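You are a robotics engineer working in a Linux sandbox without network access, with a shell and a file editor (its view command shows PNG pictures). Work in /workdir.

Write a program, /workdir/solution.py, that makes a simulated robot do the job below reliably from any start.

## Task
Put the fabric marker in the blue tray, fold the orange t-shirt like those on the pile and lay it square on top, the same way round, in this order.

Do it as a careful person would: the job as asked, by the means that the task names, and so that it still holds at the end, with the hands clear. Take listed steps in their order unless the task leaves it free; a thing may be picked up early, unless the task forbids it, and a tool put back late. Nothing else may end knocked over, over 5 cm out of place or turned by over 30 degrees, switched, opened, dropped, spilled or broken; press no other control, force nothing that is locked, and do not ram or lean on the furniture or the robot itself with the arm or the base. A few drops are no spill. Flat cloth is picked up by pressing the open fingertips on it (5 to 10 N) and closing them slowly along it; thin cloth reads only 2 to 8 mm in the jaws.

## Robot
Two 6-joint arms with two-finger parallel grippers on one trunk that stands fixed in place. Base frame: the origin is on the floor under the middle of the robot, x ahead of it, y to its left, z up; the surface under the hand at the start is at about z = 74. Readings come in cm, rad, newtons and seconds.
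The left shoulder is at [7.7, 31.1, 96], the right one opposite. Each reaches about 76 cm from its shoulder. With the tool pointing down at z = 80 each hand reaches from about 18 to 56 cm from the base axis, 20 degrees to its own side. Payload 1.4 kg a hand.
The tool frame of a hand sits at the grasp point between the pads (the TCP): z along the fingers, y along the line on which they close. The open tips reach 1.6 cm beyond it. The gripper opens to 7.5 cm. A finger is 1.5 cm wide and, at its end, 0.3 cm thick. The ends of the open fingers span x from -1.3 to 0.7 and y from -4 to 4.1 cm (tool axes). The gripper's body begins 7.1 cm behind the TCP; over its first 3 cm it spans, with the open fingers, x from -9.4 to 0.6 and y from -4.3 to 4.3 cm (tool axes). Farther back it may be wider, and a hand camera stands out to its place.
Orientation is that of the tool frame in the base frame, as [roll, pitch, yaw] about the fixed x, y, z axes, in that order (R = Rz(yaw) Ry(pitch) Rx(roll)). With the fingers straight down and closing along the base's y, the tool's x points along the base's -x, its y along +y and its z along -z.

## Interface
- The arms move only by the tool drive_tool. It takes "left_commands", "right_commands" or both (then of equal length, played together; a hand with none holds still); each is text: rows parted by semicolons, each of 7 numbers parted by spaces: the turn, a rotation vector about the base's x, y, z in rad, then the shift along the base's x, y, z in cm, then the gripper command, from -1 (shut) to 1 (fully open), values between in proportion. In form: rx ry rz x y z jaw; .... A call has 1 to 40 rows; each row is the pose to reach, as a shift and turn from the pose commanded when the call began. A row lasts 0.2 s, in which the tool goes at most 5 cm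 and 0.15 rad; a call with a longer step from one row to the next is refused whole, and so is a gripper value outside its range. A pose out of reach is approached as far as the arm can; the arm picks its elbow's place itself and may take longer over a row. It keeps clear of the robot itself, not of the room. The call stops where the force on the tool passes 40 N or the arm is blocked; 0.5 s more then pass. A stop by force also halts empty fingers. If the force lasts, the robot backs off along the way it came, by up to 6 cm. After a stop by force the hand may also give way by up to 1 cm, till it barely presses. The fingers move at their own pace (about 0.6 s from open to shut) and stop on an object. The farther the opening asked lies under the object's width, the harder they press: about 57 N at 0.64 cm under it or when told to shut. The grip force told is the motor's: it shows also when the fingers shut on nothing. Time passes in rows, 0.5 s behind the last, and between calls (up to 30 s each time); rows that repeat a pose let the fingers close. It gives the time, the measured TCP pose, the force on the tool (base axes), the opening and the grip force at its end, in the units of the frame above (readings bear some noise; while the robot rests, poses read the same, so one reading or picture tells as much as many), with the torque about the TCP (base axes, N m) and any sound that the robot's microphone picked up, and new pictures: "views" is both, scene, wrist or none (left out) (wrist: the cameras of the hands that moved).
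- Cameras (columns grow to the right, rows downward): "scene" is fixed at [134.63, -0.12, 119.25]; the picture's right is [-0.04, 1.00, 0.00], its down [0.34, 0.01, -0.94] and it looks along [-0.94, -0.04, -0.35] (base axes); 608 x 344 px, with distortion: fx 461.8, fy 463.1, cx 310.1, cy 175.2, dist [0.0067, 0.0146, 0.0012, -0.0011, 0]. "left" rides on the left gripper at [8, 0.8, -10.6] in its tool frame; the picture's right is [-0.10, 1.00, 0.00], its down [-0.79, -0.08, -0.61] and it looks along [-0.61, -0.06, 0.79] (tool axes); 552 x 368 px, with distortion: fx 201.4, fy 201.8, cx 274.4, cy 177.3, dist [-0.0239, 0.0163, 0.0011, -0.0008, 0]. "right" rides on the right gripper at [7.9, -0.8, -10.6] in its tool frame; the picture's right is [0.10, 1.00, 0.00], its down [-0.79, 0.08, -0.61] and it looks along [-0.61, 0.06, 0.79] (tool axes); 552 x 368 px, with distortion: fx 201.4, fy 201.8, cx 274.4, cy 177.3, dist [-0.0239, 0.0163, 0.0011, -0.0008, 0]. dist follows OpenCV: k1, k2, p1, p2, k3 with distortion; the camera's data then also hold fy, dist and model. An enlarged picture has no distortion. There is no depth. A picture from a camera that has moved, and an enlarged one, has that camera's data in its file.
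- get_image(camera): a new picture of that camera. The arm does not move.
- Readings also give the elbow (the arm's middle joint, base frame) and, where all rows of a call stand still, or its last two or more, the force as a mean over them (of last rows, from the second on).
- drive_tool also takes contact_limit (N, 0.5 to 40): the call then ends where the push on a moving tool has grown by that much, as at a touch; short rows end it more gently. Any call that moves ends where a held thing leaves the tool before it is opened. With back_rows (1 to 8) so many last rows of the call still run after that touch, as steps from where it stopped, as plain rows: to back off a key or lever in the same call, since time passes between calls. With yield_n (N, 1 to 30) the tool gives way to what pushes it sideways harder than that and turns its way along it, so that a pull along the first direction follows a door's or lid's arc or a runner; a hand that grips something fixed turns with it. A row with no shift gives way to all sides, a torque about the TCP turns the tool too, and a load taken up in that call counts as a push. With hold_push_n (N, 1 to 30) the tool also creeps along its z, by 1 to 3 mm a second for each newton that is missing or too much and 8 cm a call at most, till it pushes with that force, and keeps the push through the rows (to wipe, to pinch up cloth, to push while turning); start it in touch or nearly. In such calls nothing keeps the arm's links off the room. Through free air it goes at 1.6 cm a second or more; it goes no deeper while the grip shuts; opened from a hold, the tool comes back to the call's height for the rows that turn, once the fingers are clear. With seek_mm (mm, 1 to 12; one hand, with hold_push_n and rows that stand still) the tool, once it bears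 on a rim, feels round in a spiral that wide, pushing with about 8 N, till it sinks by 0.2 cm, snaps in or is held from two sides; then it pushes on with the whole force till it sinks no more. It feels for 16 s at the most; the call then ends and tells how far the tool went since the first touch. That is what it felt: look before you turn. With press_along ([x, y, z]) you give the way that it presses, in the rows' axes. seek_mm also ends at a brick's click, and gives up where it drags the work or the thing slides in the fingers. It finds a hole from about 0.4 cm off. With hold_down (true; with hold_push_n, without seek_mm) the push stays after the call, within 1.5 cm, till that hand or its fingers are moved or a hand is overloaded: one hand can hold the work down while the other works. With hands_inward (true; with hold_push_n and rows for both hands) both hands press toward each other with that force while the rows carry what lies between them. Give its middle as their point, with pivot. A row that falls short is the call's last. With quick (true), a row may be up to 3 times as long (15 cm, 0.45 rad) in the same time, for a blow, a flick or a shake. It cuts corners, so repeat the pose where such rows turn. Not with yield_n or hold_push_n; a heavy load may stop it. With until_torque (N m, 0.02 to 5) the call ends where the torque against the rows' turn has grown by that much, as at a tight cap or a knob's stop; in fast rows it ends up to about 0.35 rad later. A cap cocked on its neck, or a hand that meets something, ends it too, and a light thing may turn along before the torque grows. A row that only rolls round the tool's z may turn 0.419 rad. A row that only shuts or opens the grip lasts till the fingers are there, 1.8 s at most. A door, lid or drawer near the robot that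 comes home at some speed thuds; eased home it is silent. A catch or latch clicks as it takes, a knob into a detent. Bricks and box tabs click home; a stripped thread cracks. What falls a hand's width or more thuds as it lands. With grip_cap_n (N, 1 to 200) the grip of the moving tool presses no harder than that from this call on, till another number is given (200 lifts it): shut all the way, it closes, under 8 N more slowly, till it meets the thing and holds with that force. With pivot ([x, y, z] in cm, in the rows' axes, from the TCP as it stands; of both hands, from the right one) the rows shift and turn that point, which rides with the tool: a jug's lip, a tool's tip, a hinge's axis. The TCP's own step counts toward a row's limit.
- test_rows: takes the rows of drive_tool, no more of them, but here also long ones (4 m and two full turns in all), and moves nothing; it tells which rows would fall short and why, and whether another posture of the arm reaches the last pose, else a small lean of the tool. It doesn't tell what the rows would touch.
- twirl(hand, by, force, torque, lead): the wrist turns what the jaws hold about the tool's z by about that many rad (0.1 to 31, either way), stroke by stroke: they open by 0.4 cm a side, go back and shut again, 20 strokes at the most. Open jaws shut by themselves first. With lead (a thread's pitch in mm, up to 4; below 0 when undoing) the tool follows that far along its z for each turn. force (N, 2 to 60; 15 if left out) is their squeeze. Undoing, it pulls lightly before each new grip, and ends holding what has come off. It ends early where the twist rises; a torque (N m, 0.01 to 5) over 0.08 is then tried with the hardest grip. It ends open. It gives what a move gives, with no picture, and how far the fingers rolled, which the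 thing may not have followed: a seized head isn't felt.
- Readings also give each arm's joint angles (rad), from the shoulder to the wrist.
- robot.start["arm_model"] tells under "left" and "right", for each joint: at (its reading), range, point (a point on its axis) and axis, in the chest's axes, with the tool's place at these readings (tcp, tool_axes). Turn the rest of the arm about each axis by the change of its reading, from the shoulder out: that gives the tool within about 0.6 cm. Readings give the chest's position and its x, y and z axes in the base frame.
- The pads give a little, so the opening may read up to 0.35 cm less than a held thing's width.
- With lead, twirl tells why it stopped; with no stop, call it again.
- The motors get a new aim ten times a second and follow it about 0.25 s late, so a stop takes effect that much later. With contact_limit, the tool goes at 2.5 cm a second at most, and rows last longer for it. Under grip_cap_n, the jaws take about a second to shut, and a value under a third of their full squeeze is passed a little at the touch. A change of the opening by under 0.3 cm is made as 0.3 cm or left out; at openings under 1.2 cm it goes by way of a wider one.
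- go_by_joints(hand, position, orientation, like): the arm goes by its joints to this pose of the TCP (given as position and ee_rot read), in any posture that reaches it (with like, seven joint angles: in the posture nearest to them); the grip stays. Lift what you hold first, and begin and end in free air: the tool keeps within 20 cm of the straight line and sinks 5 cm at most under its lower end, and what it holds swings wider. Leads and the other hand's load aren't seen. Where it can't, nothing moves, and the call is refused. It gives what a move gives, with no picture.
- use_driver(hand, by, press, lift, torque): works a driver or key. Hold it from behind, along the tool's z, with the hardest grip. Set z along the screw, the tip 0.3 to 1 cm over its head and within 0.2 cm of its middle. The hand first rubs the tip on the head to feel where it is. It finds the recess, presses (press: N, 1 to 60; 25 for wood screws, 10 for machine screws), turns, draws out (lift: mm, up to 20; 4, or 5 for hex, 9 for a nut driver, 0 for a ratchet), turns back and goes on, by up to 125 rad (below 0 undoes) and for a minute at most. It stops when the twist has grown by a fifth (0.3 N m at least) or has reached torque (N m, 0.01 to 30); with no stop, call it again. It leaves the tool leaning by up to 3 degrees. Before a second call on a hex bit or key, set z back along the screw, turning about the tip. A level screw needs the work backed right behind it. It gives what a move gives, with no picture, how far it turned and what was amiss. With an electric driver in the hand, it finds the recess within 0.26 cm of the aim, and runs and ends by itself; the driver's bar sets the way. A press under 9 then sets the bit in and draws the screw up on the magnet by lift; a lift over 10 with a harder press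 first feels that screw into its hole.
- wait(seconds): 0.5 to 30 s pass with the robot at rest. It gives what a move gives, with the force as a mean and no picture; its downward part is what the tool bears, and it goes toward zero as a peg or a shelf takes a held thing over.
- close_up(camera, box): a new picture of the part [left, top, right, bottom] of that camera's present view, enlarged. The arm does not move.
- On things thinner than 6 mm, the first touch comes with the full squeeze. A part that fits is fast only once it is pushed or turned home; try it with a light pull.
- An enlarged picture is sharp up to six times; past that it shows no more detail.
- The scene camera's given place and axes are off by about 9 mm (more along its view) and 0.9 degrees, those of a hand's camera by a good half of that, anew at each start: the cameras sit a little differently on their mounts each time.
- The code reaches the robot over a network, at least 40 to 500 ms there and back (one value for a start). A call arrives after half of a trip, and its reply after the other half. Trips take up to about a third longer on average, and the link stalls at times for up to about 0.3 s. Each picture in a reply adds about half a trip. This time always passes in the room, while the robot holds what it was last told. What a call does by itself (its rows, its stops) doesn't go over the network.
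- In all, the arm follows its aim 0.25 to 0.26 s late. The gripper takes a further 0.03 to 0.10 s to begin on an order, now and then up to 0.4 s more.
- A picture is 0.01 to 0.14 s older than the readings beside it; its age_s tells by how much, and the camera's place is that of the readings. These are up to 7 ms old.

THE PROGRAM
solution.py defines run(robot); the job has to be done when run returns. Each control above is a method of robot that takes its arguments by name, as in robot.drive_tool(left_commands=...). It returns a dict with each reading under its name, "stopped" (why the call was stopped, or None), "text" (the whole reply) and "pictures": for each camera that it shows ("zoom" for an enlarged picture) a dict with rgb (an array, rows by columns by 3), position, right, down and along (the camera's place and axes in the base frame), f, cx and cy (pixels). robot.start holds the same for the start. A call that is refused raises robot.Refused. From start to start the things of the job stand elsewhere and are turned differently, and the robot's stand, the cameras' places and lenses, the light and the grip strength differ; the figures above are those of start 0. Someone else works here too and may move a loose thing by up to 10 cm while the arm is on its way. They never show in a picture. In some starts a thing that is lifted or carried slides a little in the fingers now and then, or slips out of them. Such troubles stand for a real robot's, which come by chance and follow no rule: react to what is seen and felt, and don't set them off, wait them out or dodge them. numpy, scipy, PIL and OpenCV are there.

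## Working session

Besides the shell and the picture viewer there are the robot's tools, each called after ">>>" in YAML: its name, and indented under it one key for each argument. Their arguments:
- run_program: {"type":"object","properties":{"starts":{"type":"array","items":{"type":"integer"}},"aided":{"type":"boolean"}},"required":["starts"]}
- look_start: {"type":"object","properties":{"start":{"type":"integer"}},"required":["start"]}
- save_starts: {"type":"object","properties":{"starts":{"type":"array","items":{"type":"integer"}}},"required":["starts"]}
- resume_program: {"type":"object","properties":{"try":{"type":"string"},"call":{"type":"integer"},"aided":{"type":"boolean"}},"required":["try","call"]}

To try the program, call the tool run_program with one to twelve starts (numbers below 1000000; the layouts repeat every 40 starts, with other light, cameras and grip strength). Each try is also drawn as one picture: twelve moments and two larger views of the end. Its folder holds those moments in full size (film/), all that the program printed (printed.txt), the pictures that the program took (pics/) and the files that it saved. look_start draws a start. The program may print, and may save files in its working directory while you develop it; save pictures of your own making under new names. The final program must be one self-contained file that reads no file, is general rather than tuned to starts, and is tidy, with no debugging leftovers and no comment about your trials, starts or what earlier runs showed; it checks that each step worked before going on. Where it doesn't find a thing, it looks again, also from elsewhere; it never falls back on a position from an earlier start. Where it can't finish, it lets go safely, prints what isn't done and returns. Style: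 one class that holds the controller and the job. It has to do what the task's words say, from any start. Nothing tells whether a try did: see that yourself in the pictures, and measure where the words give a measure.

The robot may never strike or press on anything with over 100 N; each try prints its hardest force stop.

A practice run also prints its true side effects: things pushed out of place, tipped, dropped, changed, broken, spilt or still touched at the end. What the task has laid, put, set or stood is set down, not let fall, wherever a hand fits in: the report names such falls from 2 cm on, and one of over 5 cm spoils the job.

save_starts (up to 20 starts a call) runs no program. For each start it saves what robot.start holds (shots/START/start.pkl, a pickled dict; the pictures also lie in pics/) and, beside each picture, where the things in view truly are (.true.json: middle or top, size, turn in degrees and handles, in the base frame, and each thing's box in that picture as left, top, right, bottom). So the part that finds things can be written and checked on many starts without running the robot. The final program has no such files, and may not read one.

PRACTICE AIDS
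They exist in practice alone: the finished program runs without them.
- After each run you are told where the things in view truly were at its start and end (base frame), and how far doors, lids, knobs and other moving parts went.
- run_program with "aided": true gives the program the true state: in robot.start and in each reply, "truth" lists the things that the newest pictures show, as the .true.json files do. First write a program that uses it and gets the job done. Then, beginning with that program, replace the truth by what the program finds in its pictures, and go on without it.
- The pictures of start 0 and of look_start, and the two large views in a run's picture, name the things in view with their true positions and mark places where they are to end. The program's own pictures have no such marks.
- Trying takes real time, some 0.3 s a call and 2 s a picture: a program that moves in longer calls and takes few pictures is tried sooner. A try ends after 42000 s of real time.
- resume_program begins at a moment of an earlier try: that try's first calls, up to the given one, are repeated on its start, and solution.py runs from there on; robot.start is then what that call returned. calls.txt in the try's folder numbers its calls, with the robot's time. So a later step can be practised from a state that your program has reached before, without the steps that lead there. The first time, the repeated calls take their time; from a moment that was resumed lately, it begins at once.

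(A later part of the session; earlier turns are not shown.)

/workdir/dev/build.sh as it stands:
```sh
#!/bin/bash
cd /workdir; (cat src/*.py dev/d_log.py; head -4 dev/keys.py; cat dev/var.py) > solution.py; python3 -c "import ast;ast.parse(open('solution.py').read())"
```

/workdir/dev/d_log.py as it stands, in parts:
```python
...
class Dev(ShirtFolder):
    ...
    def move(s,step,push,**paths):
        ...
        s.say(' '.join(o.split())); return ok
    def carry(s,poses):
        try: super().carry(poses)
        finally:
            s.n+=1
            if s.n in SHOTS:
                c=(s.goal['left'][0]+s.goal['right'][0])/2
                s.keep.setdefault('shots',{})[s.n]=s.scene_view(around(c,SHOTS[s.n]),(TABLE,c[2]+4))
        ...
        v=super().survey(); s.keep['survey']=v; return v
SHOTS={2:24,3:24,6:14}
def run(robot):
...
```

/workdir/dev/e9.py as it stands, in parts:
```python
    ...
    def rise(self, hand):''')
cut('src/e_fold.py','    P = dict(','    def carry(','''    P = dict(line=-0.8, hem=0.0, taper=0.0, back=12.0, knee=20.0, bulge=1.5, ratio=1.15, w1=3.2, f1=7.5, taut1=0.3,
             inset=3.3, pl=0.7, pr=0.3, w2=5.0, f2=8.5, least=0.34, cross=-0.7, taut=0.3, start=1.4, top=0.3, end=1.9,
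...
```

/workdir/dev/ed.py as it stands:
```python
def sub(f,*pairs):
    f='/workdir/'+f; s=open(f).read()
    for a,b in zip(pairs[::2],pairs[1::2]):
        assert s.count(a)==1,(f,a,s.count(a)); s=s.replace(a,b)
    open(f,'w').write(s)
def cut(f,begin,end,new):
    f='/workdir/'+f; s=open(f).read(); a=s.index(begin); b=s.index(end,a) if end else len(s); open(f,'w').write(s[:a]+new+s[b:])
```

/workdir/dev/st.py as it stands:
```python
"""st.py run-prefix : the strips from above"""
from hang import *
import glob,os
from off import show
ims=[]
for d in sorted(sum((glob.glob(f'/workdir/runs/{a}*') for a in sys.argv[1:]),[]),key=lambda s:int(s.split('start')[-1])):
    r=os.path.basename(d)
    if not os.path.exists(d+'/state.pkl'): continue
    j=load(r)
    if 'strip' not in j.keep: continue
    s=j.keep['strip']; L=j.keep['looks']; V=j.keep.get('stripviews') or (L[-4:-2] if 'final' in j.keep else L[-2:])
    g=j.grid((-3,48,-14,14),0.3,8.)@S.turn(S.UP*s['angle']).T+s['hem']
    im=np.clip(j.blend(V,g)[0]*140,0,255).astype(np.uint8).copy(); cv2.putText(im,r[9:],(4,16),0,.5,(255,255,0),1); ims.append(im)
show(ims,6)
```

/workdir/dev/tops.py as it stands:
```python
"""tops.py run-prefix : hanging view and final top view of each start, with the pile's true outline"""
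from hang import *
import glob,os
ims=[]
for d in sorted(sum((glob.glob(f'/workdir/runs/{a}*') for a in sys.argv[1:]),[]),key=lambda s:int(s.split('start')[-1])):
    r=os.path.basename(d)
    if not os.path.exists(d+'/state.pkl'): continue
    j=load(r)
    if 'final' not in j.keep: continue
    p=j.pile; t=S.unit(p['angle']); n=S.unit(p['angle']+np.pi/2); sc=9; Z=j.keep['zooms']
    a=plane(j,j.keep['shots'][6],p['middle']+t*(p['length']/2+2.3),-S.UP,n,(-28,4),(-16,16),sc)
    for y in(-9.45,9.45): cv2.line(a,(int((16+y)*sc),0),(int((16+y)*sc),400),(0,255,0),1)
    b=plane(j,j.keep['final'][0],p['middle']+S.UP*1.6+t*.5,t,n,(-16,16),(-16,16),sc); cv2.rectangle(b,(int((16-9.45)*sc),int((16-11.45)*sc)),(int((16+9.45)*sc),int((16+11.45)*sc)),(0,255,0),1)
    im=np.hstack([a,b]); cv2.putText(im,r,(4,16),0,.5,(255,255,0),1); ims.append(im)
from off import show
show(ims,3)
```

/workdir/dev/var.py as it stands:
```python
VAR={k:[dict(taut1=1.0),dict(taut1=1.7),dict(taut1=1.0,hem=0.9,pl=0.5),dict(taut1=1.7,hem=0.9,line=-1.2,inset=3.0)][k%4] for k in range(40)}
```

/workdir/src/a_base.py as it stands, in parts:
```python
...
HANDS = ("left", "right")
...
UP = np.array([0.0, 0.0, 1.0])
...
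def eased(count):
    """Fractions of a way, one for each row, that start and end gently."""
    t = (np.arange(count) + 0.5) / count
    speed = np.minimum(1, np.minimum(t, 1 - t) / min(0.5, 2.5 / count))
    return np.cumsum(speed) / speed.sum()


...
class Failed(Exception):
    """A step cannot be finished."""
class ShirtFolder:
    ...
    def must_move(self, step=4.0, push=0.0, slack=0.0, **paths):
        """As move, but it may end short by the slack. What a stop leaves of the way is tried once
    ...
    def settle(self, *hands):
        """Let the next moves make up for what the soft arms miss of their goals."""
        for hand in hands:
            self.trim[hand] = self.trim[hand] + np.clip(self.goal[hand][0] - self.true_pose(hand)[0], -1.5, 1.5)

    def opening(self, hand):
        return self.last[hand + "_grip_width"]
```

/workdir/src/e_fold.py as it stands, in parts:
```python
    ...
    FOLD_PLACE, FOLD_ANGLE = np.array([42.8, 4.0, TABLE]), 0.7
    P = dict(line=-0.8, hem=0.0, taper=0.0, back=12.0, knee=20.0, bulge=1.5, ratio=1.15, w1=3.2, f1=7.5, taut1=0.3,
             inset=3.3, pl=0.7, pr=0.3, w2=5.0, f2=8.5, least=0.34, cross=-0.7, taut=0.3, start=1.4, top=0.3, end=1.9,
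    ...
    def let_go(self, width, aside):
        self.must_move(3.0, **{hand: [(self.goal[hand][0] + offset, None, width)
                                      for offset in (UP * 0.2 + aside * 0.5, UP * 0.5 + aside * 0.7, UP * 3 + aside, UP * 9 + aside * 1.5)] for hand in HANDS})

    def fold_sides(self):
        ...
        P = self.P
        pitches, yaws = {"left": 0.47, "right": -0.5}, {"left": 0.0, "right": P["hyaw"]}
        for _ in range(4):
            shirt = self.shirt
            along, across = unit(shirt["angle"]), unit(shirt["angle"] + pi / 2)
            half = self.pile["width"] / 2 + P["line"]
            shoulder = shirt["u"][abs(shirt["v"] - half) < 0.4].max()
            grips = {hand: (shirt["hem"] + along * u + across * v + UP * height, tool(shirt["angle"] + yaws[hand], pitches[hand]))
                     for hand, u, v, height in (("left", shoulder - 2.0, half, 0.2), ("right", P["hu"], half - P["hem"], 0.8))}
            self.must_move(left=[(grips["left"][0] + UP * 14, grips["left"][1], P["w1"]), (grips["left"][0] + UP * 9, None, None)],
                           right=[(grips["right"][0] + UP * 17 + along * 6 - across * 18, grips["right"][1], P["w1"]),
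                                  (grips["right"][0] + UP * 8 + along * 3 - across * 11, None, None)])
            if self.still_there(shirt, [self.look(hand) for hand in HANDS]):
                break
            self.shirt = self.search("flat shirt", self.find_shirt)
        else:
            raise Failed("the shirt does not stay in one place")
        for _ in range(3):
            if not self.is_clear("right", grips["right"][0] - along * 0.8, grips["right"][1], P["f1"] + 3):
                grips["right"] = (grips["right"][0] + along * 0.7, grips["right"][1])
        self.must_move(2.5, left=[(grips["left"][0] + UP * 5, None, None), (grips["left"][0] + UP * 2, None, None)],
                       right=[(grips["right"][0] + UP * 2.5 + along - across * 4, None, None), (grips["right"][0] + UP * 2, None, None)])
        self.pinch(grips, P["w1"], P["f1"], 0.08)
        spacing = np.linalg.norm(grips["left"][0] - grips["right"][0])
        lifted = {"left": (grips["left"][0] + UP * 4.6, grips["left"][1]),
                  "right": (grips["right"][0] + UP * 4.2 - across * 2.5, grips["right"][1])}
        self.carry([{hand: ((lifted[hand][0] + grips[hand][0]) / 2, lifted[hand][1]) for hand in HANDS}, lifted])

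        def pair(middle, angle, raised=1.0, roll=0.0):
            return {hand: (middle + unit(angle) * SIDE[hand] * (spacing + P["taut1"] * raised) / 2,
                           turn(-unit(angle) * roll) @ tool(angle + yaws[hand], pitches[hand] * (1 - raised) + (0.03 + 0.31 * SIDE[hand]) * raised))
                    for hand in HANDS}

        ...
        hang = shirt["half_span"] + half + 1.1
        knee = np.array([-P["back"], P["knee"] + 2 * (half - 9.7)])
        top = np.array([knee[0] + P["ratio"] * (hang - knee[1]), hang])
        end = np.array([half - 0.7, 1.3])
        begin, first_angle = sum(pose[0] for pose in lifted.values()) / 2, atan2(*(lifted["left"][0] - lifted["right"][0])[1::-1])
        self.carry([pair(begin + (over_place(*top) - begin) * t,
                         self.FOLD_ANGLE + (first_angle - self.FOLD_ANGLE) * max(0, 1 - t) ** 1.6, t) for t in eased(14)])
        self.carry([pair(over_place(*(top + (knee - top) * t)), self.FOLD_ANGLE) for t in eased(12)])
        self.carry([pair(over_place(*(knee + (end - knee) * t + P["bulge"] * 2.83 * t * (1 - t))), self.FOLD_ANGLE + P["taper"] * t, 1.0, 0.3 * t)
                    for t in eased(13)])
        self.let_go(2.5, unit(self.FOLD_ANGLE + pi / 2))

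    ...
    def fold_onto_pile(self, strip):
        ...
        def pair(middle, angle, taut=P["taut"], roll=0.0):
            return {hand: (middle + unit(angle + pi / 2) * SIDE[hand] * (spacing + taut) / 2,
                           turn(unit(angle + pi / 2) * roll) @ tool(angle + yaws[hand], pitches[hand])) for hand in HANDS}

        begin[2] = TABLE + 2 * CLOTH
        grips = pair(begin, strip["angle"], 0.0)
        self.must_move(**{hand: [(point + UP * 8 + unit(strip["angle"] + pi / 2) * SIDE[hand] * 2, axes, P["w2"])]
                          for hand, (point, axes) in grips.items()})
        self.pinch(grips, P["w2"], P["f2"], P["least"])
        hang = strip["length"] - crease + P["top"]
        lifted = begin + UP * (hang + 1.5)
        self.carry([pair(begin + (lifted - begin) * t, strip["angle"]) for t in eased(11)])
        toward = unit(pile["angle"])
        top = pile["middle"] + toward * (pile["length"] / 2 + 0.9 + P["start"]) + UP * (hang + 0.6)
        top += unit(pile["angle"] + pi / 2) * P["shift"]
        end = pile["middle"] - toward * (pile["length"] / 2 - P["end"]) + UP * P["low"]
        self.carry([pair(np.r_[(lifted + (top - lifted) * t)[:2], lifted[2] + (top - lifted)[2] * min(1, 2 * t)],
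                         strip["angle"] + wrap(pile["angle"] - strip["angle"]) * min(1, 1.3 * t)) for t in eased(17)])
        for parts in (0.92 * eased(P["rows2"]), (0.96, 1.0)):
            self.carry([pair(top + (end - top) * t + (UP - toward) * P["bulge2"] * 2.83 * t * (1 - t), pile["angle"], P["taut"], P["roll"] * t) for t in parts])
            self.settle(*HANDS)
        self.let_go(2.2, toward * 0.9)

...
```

```bash
cd /workdir/dev && python3 - <<'E'
from ed import *
cut('src/e_fold.py','    P = dict(','    def carry(','''    P = dict(line=-1.0, back=12.0, knee=20.0, bulge=1.5, ratio=1.15, w1=3.2, wh=4.0, f1=7.5, taut1=1.7, lh=0.28,
             inset=3.3, pl=0.7, pr=0.3, w2=5.0, f2=8.5, least=0.34, cross=-0.7, taut=0.3, start=1.4, top=0.3, end=1.9,
             bulge2=1.0, low=2.2, rows2=14, toe=0.2, roll=0.12, shift=0.7, hyaw=-0.45, hu=2.4, drag=0.0)

    def pinch(self, grips, widths, push, thickness):
        """Press the open fingertips on the cloth at each hand's (point, axes) and close them along it.
        A hand that gets less than its thickness has missed a layer and tries once more; an empty one twice."""
        def press(rows):
            return self.move(1.2, [row[2] for row in rows], **{
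                hand: [(grips[hand][0] + UP * height, None, widths[hand] * part) for height, part, _ in rows] for hand in todo})

        todo = list(grips)
        for attempt in range(3):
            self.must_move(2.5, **{hand: [(grips[hand][0] + UP * 2.0, grips[hand][1], widths[hand])] for hand in todo})
            self.settle(*todo)
            shut = [(-0.3, 0.0, push), (-0.36, 0.0, push)]
            if not press([(height, 1.0, 0.0) for height in (1.4, 1.0, 0.65, 0.3, 0.0)]
                         + [(0.0, 1.0, push * part) for part in (0.15, 0.35, 0.65, 1.0, 1.0)]
                         + [(-0.06 * k, 1 - 0.16 * k, push) for k in range(1, 5)] + shut):
                press(shut)
            self.must_move(1.2, **{hand: [(grips[hand][0] + UP * 0.6, None, None)] for hand in grips})
            todo = [hand for hand in todo if not (0.08 if attempt else thickness[hand]) < self.opening(hand) < 1.5]
            if not todo:
                return
            self.must_move(2.0, **{hand: [(None, None, widths[hand]), (None, None, None), (grips[hand][0] + UP * 2.5, None, None)]
                                   for hand in todo})
            push += 2
        raise Failed("the cloth could not be pinched")

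''')
sub('src/e_fold.py','("right", P["hu"], half - P["hem"], 0.8)','("right", P["hu"], half, 0.8)',
 'across * 18, grips["right"][1], P["w1"])','across * 18, grips["right"][1], P["wh"])',
 'self.pinch(grips, P["w1"], P["f1"], 0.08)','self.pinch(grips, {"left": P["w1"], "right": P["wh"]}, P["f1"], {"left": 0.08, "right": P["lh"]})',
 'self.FOLD_ANGLE + P["taper"] * t, 1.0','self.FOLD_ANGLE, 1.0',
 'self.pinch(grips, P["w2"], P["f2"], P["least"])','self.pinch(grips, dict.fromkeys(HANDS, P["w2"]), P["f2"], dict.fromkeys(HANDS, P["least"]))')
cut('src/e_fold.py','        for parts in (0.92','        self.let_go(2.2','''        if P["drag"]:
            low, short = top - UP * P["drag"], end + toward * P["drag"] + UP * 0.4
            self.carry([pair(top + (low - top) * t, pile["angle"]) for t in eased(4)]
                       + [pair(low + (short - low) * t + (UP - toward) * P["bulge2"] * 2.83 * t * (1 - t), pile["angle"], P["taut"], P["roll"] * t)
                          for t in eased(P["rows2"] - 2)])
            self.settle(*HANDS)
            self.carry([pair(short + (end - short) * t, pile["angle"], P["taut"], P["roll"]) for t in eased(6)])
        else:
            for parts in (0.92 * eased(P["rows2"]), (0.96, 1.0)):
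                self.carry([pair(top + (end - top) * t + (UP - toward) * P["bulge2"] * 2.83 * t * (1 - t), pile["angle"], P["taut"], P["roll"] * t) for t in parts])
                self.settle(*HANDS)
''')
sub('dev/d_log.py','SHOTS={2:24,3:24,6:14}','SHOTS={3:24,6:14,7:17}')
open('var.py','w').write("VAR={k:[dict(),dict(drag=4.0,start=2.0),dict(drag=4.0,start=2.0,taut=1.0,wh=4.6),dict(taut=1.0,inset=2.6,wh=3.6,f1=9.0)][k%4] for k in range(40)}\n")
E
bash build.sh; cat dry.py | head -60
```

```text
"""kinematic dry run with the truth in place of the pictures"""
import sys,time; sys.path.insert(0,'/workdir/dev')
from off import *
import lib,hem
from scipy.spatial.transform import Rotation as Rot
j0,v0=survey(61); SH=j0.find_shirt(v0)
ALL={}
class Fake:
    def __init__(s,k):
        s.start=pickle.load(open(f'/workdir/shots/{k%40}/start.pkl','rb')); s.k=k; s.r=dict(s.start); s.t=0; s.worst={}; s.tag=''; s.hold={}
        s.c={h:(np.array(s.r[h+'_position']),Rot.from_euler('xyz',s.r[h+'_ee_rot'])) for h in S.HANDS}
    def note(s,k,v):
        if v<s.worst.get(k,(99,))[0]: s.worst[k]=(round(float(v),1),s.tag)
        key=(k,s.tag+(' '+s.info[0] if 'beam' in k else '')); ALL[key]=min(ALL.get(key,(99,0)),(round(float(v),1),s.k,getattr(s,'info',(0,))[1:]))
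    def test_rows(s,**a):
        h=list(a)[0][:-9]; w=np.array(a[h+'_commands'].split(),float); c=hem.beam(h,s.c[h][0]+w[3:6],(Rot.from_rotvec(w[:3])*s.c[h][1]).as_matrix(),(w[6]+1)*3.75)
        return dict(text='ok' if c>0 else 'would fall short')
    def drive_tool(s,**a):
        r=dict(s.r); r['stopped']=None; tr={}; W={}
        for h in S.HANDS:
            if h+'_commands' not in a: continue
            rows=np.array([[float(x) for x in l.split()] for l in a[h+'_commands'].split(';')]); assert len(rows)<=40
            p0,R0=s.c[h]; pp,Rp=p0,R0; tr[h]=[]
            for i,w in enumerate(rows):
                p=p0+w[3:6]; R=Rot.from_rotvec(w[:3])*R0
                assert np.linalg.norm(p-pp)<=5.001 and (R*Rp.inv()).magnitude()<=.1501
                s.note('reach',10*lib.margin(h,p,R.as_matrix())); pp,Rp=p,R; tr[h].append((p,R.as_matrix()))
            W[h]=(rows[:,6]+1)*3.75; s.c[h]=(p,R); r[h+'_position']=list(p); r[h+'_ee_rot']=list(R.as_euler('xyz')); r[h+'_grip_width']=max(1.7 if 'marker' in s.tag else .6,(w[6]+1)*3.75)
        n=len(rows)
        for i in range(0,n):
            P={h:tr[h][i] if h in tr else (s.c[h][0],s.c[h][1].as_matrix()) for h in S.HANDS}
            sp={h:lib.spheres(h,*P[h]) for h in P}
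            s.note('arms',hem.arms(P['left'],P['right']))
            for h in tr:
                s.info=(h[0],int(hem.pfit2.dist(hem.X,P[h][0][None],P[h][1][None],W[h][i:i+1],np.array([S.SIDE[h]]),True).argmin()),np.round(P[h][0]+P[h][1][:,2]*1.6,1).tolist(),np.round(P[h][1][:,2],2).tolist()); s.note('beam',hem.beam(h,*P[h],W[h][i])); e=s.j.error_terms(h,S.ShirtFolder.inverse(h,*P[h]))@s.j.arm_error[h]; p_,R_=P[h][0]+e[:3],S.turn(e[3:])@P[h][1]
                y=sp[h][13:].copy(); y[18:,:3]=(y[18:,:3]-P[h][0])@P[h][1]@R_.T+p_; s.note('cam',(y[-2:,2]-y[-2:,3]).min()-74); s.note('realbeam',hem.beam(h,p_,R_,W[h][i]))
                if 'onto' not in s.tag and 'let_go' not in s.tag:
                    l=abs((y[:,:3]-s.pile['middle'])@S.turn(S.UP*s.pile['angle'])); s.note('pile',(np.linalg.norm(np.maximum(np.c_[l[:,0]-11.5,l[:,1]-9.5,y[:,2]-80.2],0),axis=1)-y[:,3]).min())
        s.t+=n*.2+.7; r['t']=s.t; s.r=r; return r
def rect(c,a,l,w,z):
    g=S.ShirtFolder.grid((-l/2,l/2,-w/2,w/2),0,4.).reshape(-1,3); return g@S.turn(S.UP*a).T+[c[0],c[1],z]
class Dry(S.ShirtFolder):
    def stow_marker(s,v):
        if not os.environ.get('NOM'): super().stow_marker(v)
    def move(s,step,push,**p):
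        f=sys._getframe(1); n=[]
        while f: n.append(f.f_code.co_name); f=f.f_back
        s.robot.tag='/'.join([x for x in n if x not in('must_move','work','<module>','carry','stow_marker')][:2]); return super().move(step,push,**p)
    def survey(s): (s.rest(*S.HANDS) if os.environ.get('NOM') else s.tour(s.look)); return [1]
    def look(s,h): return 1
    def scene_view(s,*a): return 1
    def still_there(s,*a): return True
    def find_shirt(s,v): return SH
    def find_pile(s,v,b=None): return s.robot.pile
    def find_tray(s,v): return s.tray
    def find_marker(s,v,box=None,floor=74.): return dict(middle=np.r_[s.m[0][:2],floor],angle=s.m[1])
    def set_marker_down(s,h,held): super().set_marker_down(h,held); s.m=held; s.holds.append(np.round(held[1:],1).tolist())
    def find_strip(s,v):
        a=s.FOLD_ANGLE; p=rect(s.FOLD_PLACE+S.unit(a),a,43,19,74.4); hem=s.FOLD_PLACE-S.unit(a)*20.5
        return dict(points=p,hem=hem,angle=a,u=(p-hem)@S.unit(a),v=(p-hem)@S.unit(a+np.pi/2),length=44,width=19,likeness=1,off_middle=0)
```

```bash
cd /workdir/dev && tail -25 dry.py; grep -n "drag" ../solution.py | head; tail -3 ../solution.py | cut -c1-200; ls ../runs | tail -3
```

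```text
    def scene_view(s,*a): return 1
    def still_there(s,*a): return True
    def find_shirt(s,v): return SH
    def find_pile(s,v,b=None): return s.robot.pile
    def find_tray(s,v): return s.tray
    def find_marker(s,v,box=None,floor=74.): return dict(middle=np.r_[s.m[0][:2],floor],angle=s.m[1])
    def set_marker_down(s,h,held): super().set_marker_down(h,held); s.m=held; s.holds.append(np.round(held[1:],1).tolist())
    def find_strip(s,v):
        a=s.FOLD_ANGLE; p=rect(s.FOLD_PLACE+S.unit(a),a,43,19,74.4); hem=s.FOLD_PLACE-S.unit(a)*20.5
        return dict(points=p,hem=hem,angle=a,u=(p-hem)@S.unit(a),v=(p-hem)@S.unit(a+np.pi/2),length=44,width=19,likeness=1,off_middle=0)
    def verdict(s,*a): return None
    def judge_pile(s,*a): return []
if __name__=='__main__':
    exec(open('/workdir/dev/var.py').read()); ks=list(map(int,sys.argv[1:]))
    for k,err,sh,pile in hem.E:
        if ks and k not in ks: continue
        T=truth(k); r=Fake(k); M=T['fabric marker'][0]; Y=T['blue tray'][0]; r.pile=pile; SH.update(sh)
        j=r.j=Dry(r); j.arm_error=err; [j.take_over(h,7.5) for h in S.HANDS]; c=Y.get('top',Y.get('centre')); j.holds=[]
        if hasattr(j,'P'): j.P=dict(j.P,**VAR.get(k,{}))
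        j.tray=dict(middle=np.r_[c[:2],74.4],angle=np.radians(Y['yaw']),length=18.6,width=9.2,points=rect(c,np.radians(Y['yaw']),18,9,77)); j.m=(np.array(M['centre']),np.radians(M['yaw']))
        try: j.work()
        except S.Failed as x: print(k,'FAILED '+str(x)+' '+r.tag)
        if ks: print(k,'t=%.0f'%r.t,j.holds,' '.join('%s %.1f(%s)'%(a,b[0],b[1][:14]) for a,b in r.worst.items()))
    for (a,tag),v in sorted(ALL.items()):
        if v[0]<dict(reach=.3,arms=2.5,beam=2,realbeam=2,cam=1.5,pile=3)[a]: print(a,tag,v)
91:        self.commanded, self.goal, self.joints, self.drag, self.trim = {}, {}, {}, {}, {}
234:        self.drag[hand], self.trim[hand] = np.zeros(6), np.zeros(3)
253:            self.drag[hand] = np.clip(self.drag[hand] + (q - self.joints[hand]) / 0.004, -1, 1)
255:            commands.append((*self.forward(hand, self.pushing(hand, q + FRICTION_LAG * self.drag[hand], force)), width))
1054:             bulge2=1.0, low=2.2, rows2=14, toe=0.2, roll=0.12, shift=0.7, hyaw=-0.45, hu=2.4, drag=0.0)
1196:        if P["drag"]:
1197:            low, short = top - UP * P["drag"], end + toward * P["drag"] + UP * 0.4
1298:VAR={k:[dict(),dict(drag=4.0,start=2.0),dict(drag=4.0,start=2.0,taut=1.0,wh=4.6),dict(taut=1.0,inset=2.6,wh=3.6,f1=9.0)][k%4] for k in range(40)}
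    v=np.array([*robot.start["left_position"],*robot.start["right_position"]])
    return min(KEYS,key=lambda k:np.abs(v-KEYS[k]).sum())
VAR={k:[dict(),dict(drag=4.0,start=2.0),dict(drag=4.0,start=2.0,taut=1.0,wh=4.6),dict(taut=1.0,inset=2.6,wh=3.6,f1=9.0)][k%4] for k in range(40)}
020_start32
020_start33
020_start36
```

```bash
cd /workdir/dev && NOM=1 timeout 500 python3 dry.py 2>&1 | tail -20
```

```text
beam fold_onto_pile l (0.7, 8, (13, [18.9, -28.5, 81.1], [-0.04, -0.65, -0.76]))
beam fold_onto_pile r (1.7, 7, (12, [19.5, -45.7, 81.5], [-0.03, 0.2, -0.98]))
beam fold_sides r (0.6, 7, (0, [23.9, -0.4, 74.0], [0.0, -0.24, -0.97]))
beam let_go/fold_onto_pile l (0.7, 8, (13, [19.3, -28.6, 81.7], [-0.05, -0.66, -0.75]))
beam let_go/fold_sides r (1.1, 7, (0, [23.2, -0.3, 74.4], [-0.01, -0.25, -0.97]))
beam pinch/fold_sides r (1.6, 7, (0, [21.6, 7.2, 71.1], [-0.36, 0.14, -0.92]))
beam press/pinch r (1.2, 7, (0, [21.7, 6.8, 70.2], [-0.35, 0.13, -0.93]))
realbeam fold_onto_pile l (1.0, 8, (13, [18.9, -28.5, 81.1], [-0.04, -0.65, -0.76]))
realbeam fold_onto_pile r (1.6, 7, (12, [19.5, -45.7, 81.5], [-0.03, 0.2, -0.98]))
realbeam let_go/fold_onto_pile l (1.0, 7, (13, [19.5, -31.6, 82.9], [-0.11, -0.69, -0.71]))
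realbeam let_go/fold_onto_pile r (1.8, 7, (12, [20.6, -45.8, 82.2], [-0.02, 0.2, -0.98]))
realbeam press/pinch r (1.9, 6, (0, [21.2, 6.3, 71.3], [-0.4, 0.14, -0.91]))
```

>>> run_program:
  starts: [0,1,2,3,4,5,6,7,34,35,37,8]
  aided: true

```text
start 0: the program ran to its end; ended at 202 s after 90 calls; force stops 0; side effects: none; picture: runs/021_start0/film.png
truly, at the start (base frame, cm): fabric marker middle [50.5, 30.7, 74.8], turned 8.0 degrees; blue tray top [63.6, -37.5, 74.4], turned -72.0 degrees; orange t-shirt middle [42.8, 1.0, 74.2], its own corners (two of the hem, then the upper outer ends) [[18.5, 16.0, 74.2], [20.9, -17.2, 74.2], [56.0, -23.3, 74.3], [52.5, 27.0, 74.3]], the middle of its top edge [63.1, 2.5, 74.2], 100% lying open; folded orange t-shirt middle [30.0, -32.4, 79.2], turned -89.0 degrees; folded orange t-shirt middle [30.1, -32.3, 77.1], turned -88.0 degrees; folded orange t-shirt middle [30.6, -33.0, 75.0], turned -90.0 degrees
truly, at the end (base frame, cm): fabric marker middle [62.9, -37.4, 75.2], turned -73.0 degrees; blue tray top [63.4, -37.6, 74.4], turned -72.0 degrees; orange t-shirt middle [28.8, -32.3, 81.6], its own corners (two of the hem, then the upper outer ends) [[38.2, -24.8, 81.3], [37.0, -39.4, 80.7], [32.6, -30.2, 80.7], [35.6, -36.1, 82.5]], the middle of its top edge [40.1, -33.4, 80.4], 29% lying open; folded orange t-shirt middle [30.0, -32.4, 79.2], turned -89.0 degrees; folded orange t-shirt middle [30.1, -32.3, 77.1], turned -88.0 degrees; folded orange t-shirt middle [30.6, -33.0, 75.0], turned -90.0 degrees

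start 1: the program ran to its end; ended at 197 s after 92 calls; force stops 0; side effects: none; picture: runs/021_start1/film.png
truly, at the start (base frame, cm): fabric marker middle [49.9, 38.8, 74.8], turned -33.0 degrees; blue tray top [62.7, -36.3, 74.4], turned -77.0 degrees; orange t-shirt middle [42.8, 1.0, 74.2], its own corners (two of the hem, then the upper outer ends) [[18.5, 16.0, 74.2], [20.9, -17.2, 74.2], [56.0, -23.3, 74.3], [52.5, 27.0, 74.3]], the middle of its top edge [63.1, 2.5, 74.2], 100% lying open; folded orange t-shirt middle [31.1, -35.8, 79.2], turned -91.0 degrees; folded orange t-shirt middle [31.0, -35.8, 77.1], turned -90.0 degrees; folded orange t-shirt middle [31.5, -36.6, 75.0], turned -93.0 degrees; blue tray middle [62.7, -36.3, 75.5], turned -77.0 degrees
truly, at the end (base frame, cm): fabric marker middle [62.0, -35.3, 75.2], turned -77.0 degrees; blue tray top [62.6, -36.3, 74.4], turned -78.0 degrees; orange t-shirt middle [31.0, -35.8, 81.6], its own corners (two of the hem, then the upper outer ends) [[40.3, -31.5, 80.7], [39.9, -44.8, 80.3], [33.7, -32.3, 81.7], [39.5, -38.8, 81.3]], the middle of its top edge [42.0, -36.8, 80.4], 28% lying open; folded orange t-shirt middle [31.1, -35.8, 79.2], turned -91.0 degrees; folded orange t-shirt middle [31.0, -35.8, 77.1], turned -90.0 degrees; folded orange t-shirt middle [31.5, -36.6, 75.0], turned -93.0 degrees

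start 2: the program ran to its end; ended at 183 s after 90 calls; force stops 0; side effects: none; picture: runs/021_start2/film.png
truly, at the start (base frame, cm): fabric marker middle [55.5, 35.6, 74.8], turned -27.0 degrees; blue tray top [64.5, -37.2, 74.4], turned -93.0 degrees; orange t-shirt middle [42.8, 1.0, 74.2], its own corners (two of the hem, then the upper outer ends) [[18.5, 16.0, 74.2], [20.9, -17.2, 74.2], [56.0, -23.3, 74.3], [52.5, 27.0, 74.3]], the middle of its top edge [63.1, 2.5, 74.2], 100% lying open; folded orange t-shirt middle [31.5, -37.2, 79.2], turned -84.0 degrees; folded orange t-shirt middle [31.6, -36.7, 77.1], turned -83.0 degrees; folded orange t-shirt middle [32.3, -37.3, 75.0], turned -85.0 degrees
truly, at the end (base frame, cm): fabric marker middle [63.6, -37.0, 75.2], turned -92.0 degrees; blue tray top [64.3, -37.2, 74.4], turned -93.0 degrees; orange t-shirt middle [31.5, -37.2, 81.5], its own corners (two of the hem, then the upper outer ends) [[40.9, -28.2, 80.7], [40.0, -47.3, 81.5], [37.1, -40.2, 80.7], [37.6, -41.3, 82.2]], the middle of its top edge [42.7, -35.4, 80.3], 31% lying open; folded orange t-shirt middle [31.5, -37.2, 79.2], turned -84.0 degrees; folded orange t-shirt middle [31.6, -36.7, 77.1], turned -83.0 degrees; folded orange t-shirt middle [32.3, -37.3, 75.0], turned -85.0 degrees

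start 3: the program ran to its end; ended at 204 s after 92 calls; force stops 0; side effects: none; picture: runs/021_start3/film.png
truly, at the start (base frame, cm): fabric marker middle [37.6, 32.4, 74.8], turned 11.0 degrees; blue tray top [60.4, -40.7, 74.4], turned -66.0 degrees; orange t-shirt middle [42.8, 1.0, 74.2], its own corners (two of the hem, then the upper outer ends) [[18.5, 16.0, 74.2], [20.9, -17.2, 74.2], [56.0, -23.3, 74.3], [52.5, 27.0, 74.3]], the middle of its top edge [63.1, 2.5, 74.2], 100% lying open; folded orange t-shirt middle [30.8, -32.2, 79.2], turned -92.0 degrees; folded orange t-shirt middle [30.7, -32.3, 77.1], turned -91.0 degrees; folded orange t-shirt middle [31.2, -33.1, 75.0], turned -93.0 degrees; blue tray middle [60.4, -40.7, 75.5], turned -66.0 degrees
truly, at the end (base frame, cm): fabric marker middle [59.9, -41.0, 75.2], turned -65.0 degrees; blue tray top [60.4, -40.7, 74.4], turned -66.0 degrees; orange t-shirt middle [29.8, -31.3, 81.4], its own corners (two of the hem, then the upper outer ends) [[33.9, -23.1, 75.9], [36.4, -38.9, 80.7], [34.5, -33.9, 81.9], [39.2, -27.1, 80.3]], the middle of its top edge [41.3, -32.5, 80.4], 32% lying open; folded orange t-shirt middle [30.8, -32.2, 79.2], turned -92.0 degrees; folded orange t-shirt middle [30.7, -32.3, 77.1], turned -91.0 degrees; folded orange t-shirt middle [31.2, -33.1, 75.0], turned -93.0 degrees

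start 4: the program ran to its end; ended at 197 s after 93 calls; force stops 0; side effects: none; picture: runs/021_start4/film.png
truly, at the start (base frame, cm): fabric marker middle [40.2, 27.3, 74.8], turned -10.0 degrees; blue tray top [61.3, -39.5, 74.4], turned -55.0 degrees; orange t-shirt middle [42.8, 1.0, 74.2], its own corners (two of the hem, then the upper outer ends) [[18.5, 16.0, 74.2], [20.9, -17.2, 74.2], [56.0, -23.3, 74.3], [52.5, 27.0, 74.3]], the middle of its top edge [63.1, 2.5, 74.2], 100% lying open; folded orange t-shirt middle [29.1, -36.6, 79.2], turned -90.0 degrees; folded orange t-shirt middle [29.2, -36.5, 77.1], turned -89.0 degrees; folded orange t-shirt middle [29.6, -37.3, 75.0], turned -91.0 degrees
truly, at the end (base frame, cm): fabric marker middle [61.3, -40.3, 75.2], turned -55.0 degrees; blue tray top [61.1, -39.6, 74.4], turned -55.0 degrees; orange t-shirt middle [27.9, -36.6, 81.5], its own corners (two of the hem, then the upper outer ends) [[37.9, -31.8, 80.6], [33.9, -47.2, 79.5], [30.7, -38.8, 80.7], [37.6, -36.5, 80.3]], the middle of its top edge [39.4, -36.9, 80.4], 31% lying open; folded orange t-shirt middle [29.1, -36.6, 79.2], turned -90.0 degrees; folded orange t-shirt middle [29.2, -36.5, 77.1], turned -89.0 degrees; folded orange t-shirt middle [29.6, -37.3, 75.0], turned -91.0 degrees; blue tray middle [61.1, -39.6, 75.5], turned -55.0 degrees

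start 5: the program ran to its end; ended at 193 s after 88 calls; force stops 0; side effects: none; picture: runs/021_start5/film.png
truly, at the start (base frame, cm): fabric marker middle [56.3, 31.7, 74.8], turned 10.0 degrees; blue tray top [54.4, -35.8, 74.4], turned -96.0 degrees; orange t-shirt middle [42.8, 1.0, 74.2], its own corners (two of the hem, then the upper outer ends) [[18.5, 16.0, 74.2], [20.9, -17.2, 74.2], [56.0, -23.3, 74.3], [52.5, 27.0, 74.3]], the middle of its top edge [63.1, 2.5, 74.2], 100% lying open; folded orange t-shirt middle [31.1, -32.0, 79.2], turned -95.0 degrees; folded orange t-shirt middle [31.0, -32.2, 77.1], turned -94.0 degrees; folded orange t-shirt middle [31.5, -33.0, 75.0], turned -96.0 degrees
truly, at the end (base frame, cm): fabric marker middle [53.7, -36.2, 75.2], turned -96.0 degrees; blue tray top [54.4, -35.8, 74.4], turned -96.0 degrees; orange t-shirt middle [30.7, -31.9, 81.6], its own corners (two of the hem, then the upper outer ends) [[40.2, -27.4, 80.9], [40.9, -39.0, 81.0], [35.5, -33.0, 81.2], [36.5, -36.2, 81.8]], the middle of its top edge [41.9, -32.0, 80.4], 29% lying open; folded orange t-shirt middle [31.1, -32.0, 79.2], turned -95.0 degrees; folded orange t-shirt middle [31.0, -32.2, 77.1], turned -94.0 degrees; folded orange t-shirt middle [31.5, -33.0, 75.0], turned -96.0 degrees; blue tray middle [54.4, -35.8, 75.5], turned -96.0 degrees

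start 6: the program ran to its end; ended at 186 s after 90 calls; force stops 0; side effects: none; picture: runs/021_start6/film.png
truly, at the start (base frame, cm): fabric marker middle [55.0, 37.9, 74.8], turned -49.0 degrees; blue tray top [57.6, -39.4, 74.4], turned -72.0 degrees; orange t-shirt middle [42.8, 1.0, 74.2], its own corners (two of the hem, then the upper outer ends) [[18.5, 16.0, 74.2], [20.9, -17.2, 74.2], [56.0, -23.3, 74.3], [52.5, 27.0, 74.3]], the middle of its top edge [63.1, 2.5, 74.2], 100% lying open; folded orange t-shirt middle [31.5, -35.1, 79.2], turned -85.0 degrees; folded orange t-shirt middle [31.6, -34.7, 77.1], turned -84.0 degrees; folded orange t-shirt middle [32.3, -35.4, 75.0], turned -87.0 degrees; blue tray middle [57.6, -39.4, 75.5], turned -72.0 degrees
truly, at the end (base frame, cm): fabric marker middle [57.0, -39.4, 75.2], turned -72.0 degrees; blue tray top [57.5, -39.4, 74.4], turned -72.0 degrees; orange t-shirt middle [30.7, -35.6, 81.5], its own corners (two of the hem, then the upper outer ends) [[40.4, -27.6, 80.7], [41.4, -43.5, 81.8], [34.9, -35.8, 80.8], [36.6, -40.1, 81.5]], the middle of its top edge [41.6, -34.8, 80.5], 30% lying open; folded orange t-shirt middle [31.5, -35.1, 79.2], turned -85.0 degrees; folded orange t-shirt middle [31.6, -34.7, 77.1], turned -84.0 degrees; folded orange t-shirt middle [32.3, -35.4, 75.0], turned -87.0 degrees; blue tray middle [57.5, -39.4, 75.5], turned -72.0 degrees

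start 7: the program ran to its end; ended at 211 s after 90 calls; force stops 0; side effects: none; picture: runs/021_start7/film.png
truly, at the start (base frame, cm): fabric marker middle [61.0, 31.8, 74.8], turned -33.0 degrees; blue tray top [53.6, -39.7, 74.4], turned -76.0 degrees; orange t-shirt middle [42.8, 1.0, 74.2], its own corners (two of the hem, then the upper outer ends) [[18.5, 16.0, 74.2], [20.9, -17.2, 74.2], [56.0, -23.3, 74.3], [52.5, 27.0, 74.3]], the middle of its top edge [63.1, 2.5, 74.2], 100% lying open; folded orange t-shirt middle [30.1, -36.8, 79.2], turned -92.0 degrees; folded orange t-shirt middle [30.0, -36.9, 77.1], turned -91.0 degrees; folded orange t-shirt middle [30.5, -37.7, 75.0], turned -94.0 degrees; blue tray middle [53.6, -39.7, 75.5], turned -76.0 degrees
truly, at the end (base frame, cm): fabric marker middle [52.7, -39.9, 75.2], turned -75.0 degrees; blue tray top [53.7, -39.7, 74.4], turned -76.0 degrees; orange t-shirt middle [28.6, -36.5, 81.5], its own corners (two of the hem, then the upper outer ends) [[37.2, -31.6, 81.2], [38.0, -46.5, 81.4], [33.6, -37.4, 80.7], [35.5, -39.0, 82.0]], the middle of its top edge [40.2, -37.2, 80.4], 30% lying open; folded orange t-shirt middle [30.1, -36.8, 79.2], turned -92.0 degrees; folded orange t-shirt middle [30.0, -36.9, 77.1], turned -91.0 degrees; folded orange t-shirt middle [30.5, -37.7, 75.0], turned -94.0 degrees; blue tray middle [53.7, -39.7, 75.5], turned -76.0 degrees

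start 34: the program ran to its end; ended at 182 s after 90 calls; force stops 0; side effects: none; picture: runs/021_start34/film.png
truly, at the start (base frame, cm): fabric marker middle [36.6, 30.1, 74.8], turned -32.0 degrees; blue tray top [60.7, -37.1, 74.4], turned -99.0 degrees; orange t-shirt middle [42.8, 1.0, 74.2], its own corners (two of the hem, then the upper outer ends) [[18.5, 16.0, 74.2], [20.9, -17.2, 74.2], [56.0, -23.3, 74.3], [52.5, 27.0, 74.3]], the middle of its top edge [63.1, 2.5, 74.2], 100% lying open; folded orange t-shirt middle [29.3, -34.7, 79.2], turned -89.0 degrees; folded orange t-shirt middle [29.4, -34.5, 77.1], turned -88.0 degrees; folded orange t-shirt middle [29.8, -35.2, 75.0], turned -90.0 degrees; blue tray middle [60.7, -37.1, 75.5], turned -99.0 degrees
truly, at the end (base frame, cm): fabric marker middle [59.9, -36.7, 75.2], turned 81.0 degrees; blue tray top [60.2, -37.0, 74.4], turned -99.0 degrees; orange t-shirt middle [29.1, -35.2, 81.4], its own corners (two of the hem, then the upper outer ends) [[38.4, -27.2, 80.8], [39.9, -43.8, 81.0], [35.3, -38.7, 80.8], [34.9, -39.1, 81.8]], the middle of its top edge [40.2, -34.0, 80.4], 30% lying open; folded orange t-shirt middle [29.2, -34.7, 79.2], turned -89.0 degrees; folded orange t-shirt middle [29.4, -34.5, 77.1], turned -88.0 degrees; folded orange t-shirt middle [29.8, -35.2, 75.0], turned -90.0 degrees; blue tray middle [60.2, -37.0, 75.5], turned -99.0 degrees

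start 35: the program ran to its end; ended at 199 s after 88 calls; force stops 0; side effects: none; picture: runs/021_start35/film.png
truly, at the start (base frame, cm): fabric marker middle [43.8, 38.9, 74.8], turned 0.0 degrees; blue tray top [65.0, -37.4, 74.4], turned -75.0 degrees; orange t-shirt middle [42.8, 1.0, 74.2], its own corners (two of the hem, then the upper outer ends) [[18.5, 16.0, 74.2], [20.9, -17.2, 74.2], [56.0, -23.3, 74.3], [52.5, 27.0, 74.3]], the middle of its top edge [63.1, 2.5, 74.2], 100% lying open; folded orange t-shirt middle [31.5, -36.0, 79.2], turned -90.0 degrees; folded orange t-shirt middle [31.7, -35.9, 77.1], turned -89.0 degrees; folded orange t-shirt middle [32.0, -36.7, 75.0], turned -91.0 degrees
truly, at the end (base frame, cm): fabric marker middle [64.8, -37.1, 75.2], turned -73.0 degrees; blue tray top [64.8, -37.5, 74.4], turned -75.0 degrees; orange t-shirt middle [30.6, -35.9, 81.4], its own corners (two of the hem, then the upper outer ends) [[38.6, -30.3, 81.0], [39.6, -42.7, 80.6], [34.5, -36.2, 80.7], [39.0, -38.1, 81.0]], the middle of its top edge [42.2, -36.8, 80.4], 30% lying open; folded orange t-shirt middle [31.5, -36.0, 79.2], turned -90.0 degrees; folded orange t-shirt middle [31.7, -35.9, 77.1], turned -89.0 degrees; folded orange t-shirt middle [32.0, -36.7, 75.0], turned -91.0 degrees

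start 37: the program ran to its end; ended at 189 s after 98 calls; force stops 0; side effects: none; picture: runs/021_start37/film.png
truly, at the start (base frame, cm): fabric marker middle [40.1, 41.7, 74.8], turned 13.0 degrees; blue tray top [64.2, -38.3, 74.4], turned -104.0 degrees; orange t-shirt middle [42.8, 1.0, 74.2], its own corners (two of the hem, then the upper outer ends) [[18.5, 16.0, 74.2], [20.9, -17.2, 74.2], [56.0, -23.3, 74.3], [52.5, 27.0, 74.3]], the middle of its top edge [63.1, 2.5, 74.2], 100% lying open; folded orange t-shirt middle [30.9, -36.0, 79.2], turned -80.0 degrees; folded orange t-shirt middle [30.9, -35.5, 77.1], turned -79.0 degrees; folded orange t-shirt middle [31.6, -35.9, 75.0], turned -82.0 degrees
truly, at the end (base frame, cm): fabric marker middle [63.5, -38.1, 75.2], turned 77.0 degrees; blue tray top [63.6, -38.3, 74.4], turned -103.0 degrees; orange t-shirt middle [31.2, -36.7, 81.5], its own corners (two of the hem, then the upper outer ends) [[40.8, -29.2, 80.7], [41.2, -40.1, 80.9], [36.5, -36.8, 80.7], [36.7, -42.2, 82.2]], the middle of its top edge [42.3, -34.4, 80.3], 28% lying open; folded orange t-shirt middle [30.9, -36.0, 79.2], turned -80.0 degrees; folded orange t-shirt middle [30.9, -35.5, 77.1], turned -79.0 degrees; folded orange t-shirt middle [31.6, -35.9, 75.0], turned -82.0 degrees

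start 8: the program ran to its end; ended at 195 s after 101 calls; force stops 0; side effects: none; picture: runs/021_start8/film.png
truly, at the start (base frame, cm): fabric marker middle [53.9, 35.7, 74.8], turned -42.0 degrees; blue tray top [55.3, -37.1, 74.4], turned -104.0 degrees; orange t-shirt middle [42.8, 1.0, 74.2], its own corners (two of the hem, then the upper outer ends) [[18.5, 16.0, 74.2], [20.9, -17.2, 74.2], [56.0, -23.3, 74.3], [52.5, 27.0, 74.3]], the middle of its top edge [63.1, 2.5, 74.2], 100% lying open; folded orange t-shirt middle [30.1, -33.3, 79.2], turned -87.0 degrees; folded orange t-shirt middle [30.2, -33.0, 77.1], turned -86.0 degrees; folded orange t-shirt middle [30.9, -33.8, 75.0], turned -89.0 degrees; blue tray middle [55.3, -37.1, 75.5], turned -104.0 degrees
truly, at the end (base frame, cm): fabric marker middle [54.8, -37.0, 75.2], turned 77.0 degrees; orange t-shirt middle [29.2, -33.4, 81.5], its own corners (two of the hem, then the upper outer ends) [[37.9, -28.7, 80.9], [38.0, -39.2, 80.5], [33.1, -32.0, 80.7], [35.4, -38.7, 82.3]], the middle of its top edge [40.6, -32.5, 80.4], 28% lying open; folded orange t-shirt middle [30.1, -33.3, 79.2], turned -87.0 degrees; folded orange t-shirt middle [30.2, -33.0, 77.1], turned -86.0 degrees; folded orange t-shirt middle [30.9, -33.8, 75.0], turned -89.0 degrees; blue tray middle [55.3, -37.1, 75.5], turned -104.0 degrees
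```

```bash
cd /workdir/dev && python3 tab.py 021; python3 tops.py 021 && cp ../pics/a.png ../pics/b.png && python3 st.py 021
```

```text
021 0  0.33/0.40 0.49/0.56                      strip w18.7 L43.8 bow 1.2 2.1 off +0.2 like 0.86 z76.2 | u -11.2 11.7 v -10.0 11.1 W21.2 like 0.90 off +1.2 +0.0 z84.1 
021 1  0.35/0.24 0.35/0.45 0.73/0.59            strip w18.1 L43.5 bow 1.2 1.1 off +0.8 like 0.80 z76.5 | u -10.8 12.4 v -10.3 10.4 W20.6 like 0.94 off +1.8 -0.2 z84.0 
021 2  0.34/0.32 0.53/0.50                      strip w19.6 L43.3 bow 1.8 2.5 off +1.0 like 0.77 z77.0 | u -10.9 12.5 v -11.1 10.7 W21.8 like 0.95 off +1.8 +1.0 z83.6 
021 3  0.36/0.36 0.36/0.75                      strip w18.4 L43.2 bow 0.8 1.6 off -0.5 like 0.77 z76.2 | u -11.6 11.9 v -10.4 12.6 W23.0 like 0.96 off +1.2 +0.0 z83.8 
021 4  0.26/0.26 0.26/0.33 0.73/0.53            strip w19.2 L43.9 bow 1.7 2.8 off +0.5 like 0.78 z77.0 | u -11.0 12.0 v -11.8 12.0 W23.8 like 0.89 off +1.0 +0.2 z84.0 
021 5  0.32/0.36 0.69/0.69                      strip w18.6 L43.9 bow 0.7 1.1 off +0.2 like 0.80 z76.3 | u -10.7 12.6 v -9.7 11.0 W20.7 like 0.96 off +1.8 +0.2 z83.8 
021 6  0.27/0.37 0.48/0.75                      strip w18.9 L43.3 bow 1.5 2.2 off +0.8 like 0.75 z76.5 | u -11.3 12.0 v -10.8 10.5 W21.4 like 0.87 off +0.8 +0.2 z84.2 
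021 7  0.33/0.39 0.53/0.51                      strip w18.4 L43.8 bow 1.1 1.9 off +0.8 like 0.77 z76.2 | u -11.9 11.6 v -10.4 11.1 W21.5 like 0.92 off +1.2 +0.2 z84.0 
021 8  0.38/0.29 0.60/0.70                      strip w18.0 L43.2 bow 0.8 1.0 off +0.2 like 0.86 z76.6 | u -10.9 12.0 v -9.6 9.7 W19.3 like 0.96 off +1.2 +0.0 z83.9 
021 34 0.36/0.29 0.50/0.81                      strip w19.3 L43.4 bow 1.8 2.3 off +0.2 like 0.90 z76.7 | u -11.0 12.6 v -11.0 10.7 W21.7 like 0.91 off +1.8 -0.2 z83.5 
021 35 0.27/0.35 0.51/0.54                      strip w18.1 L43.8 bow 0.7 1.8 off -0.2 like 0.85 z76.5 | u -11.3 12.3 v -10.3 11.2 W21.5 like 0.92 off +1.2 -0.5 z83.6 
021 37 0.37/0.34 0.73/0.74                      strip w17.7 L43.8 bow 0.6 1.0 off +0.2 like 0.87 z76.1 | u -11.0 12.8 v -10.2 9.4 W19.6 like 0.95 off +2.0 -0.2 z83.6 
```

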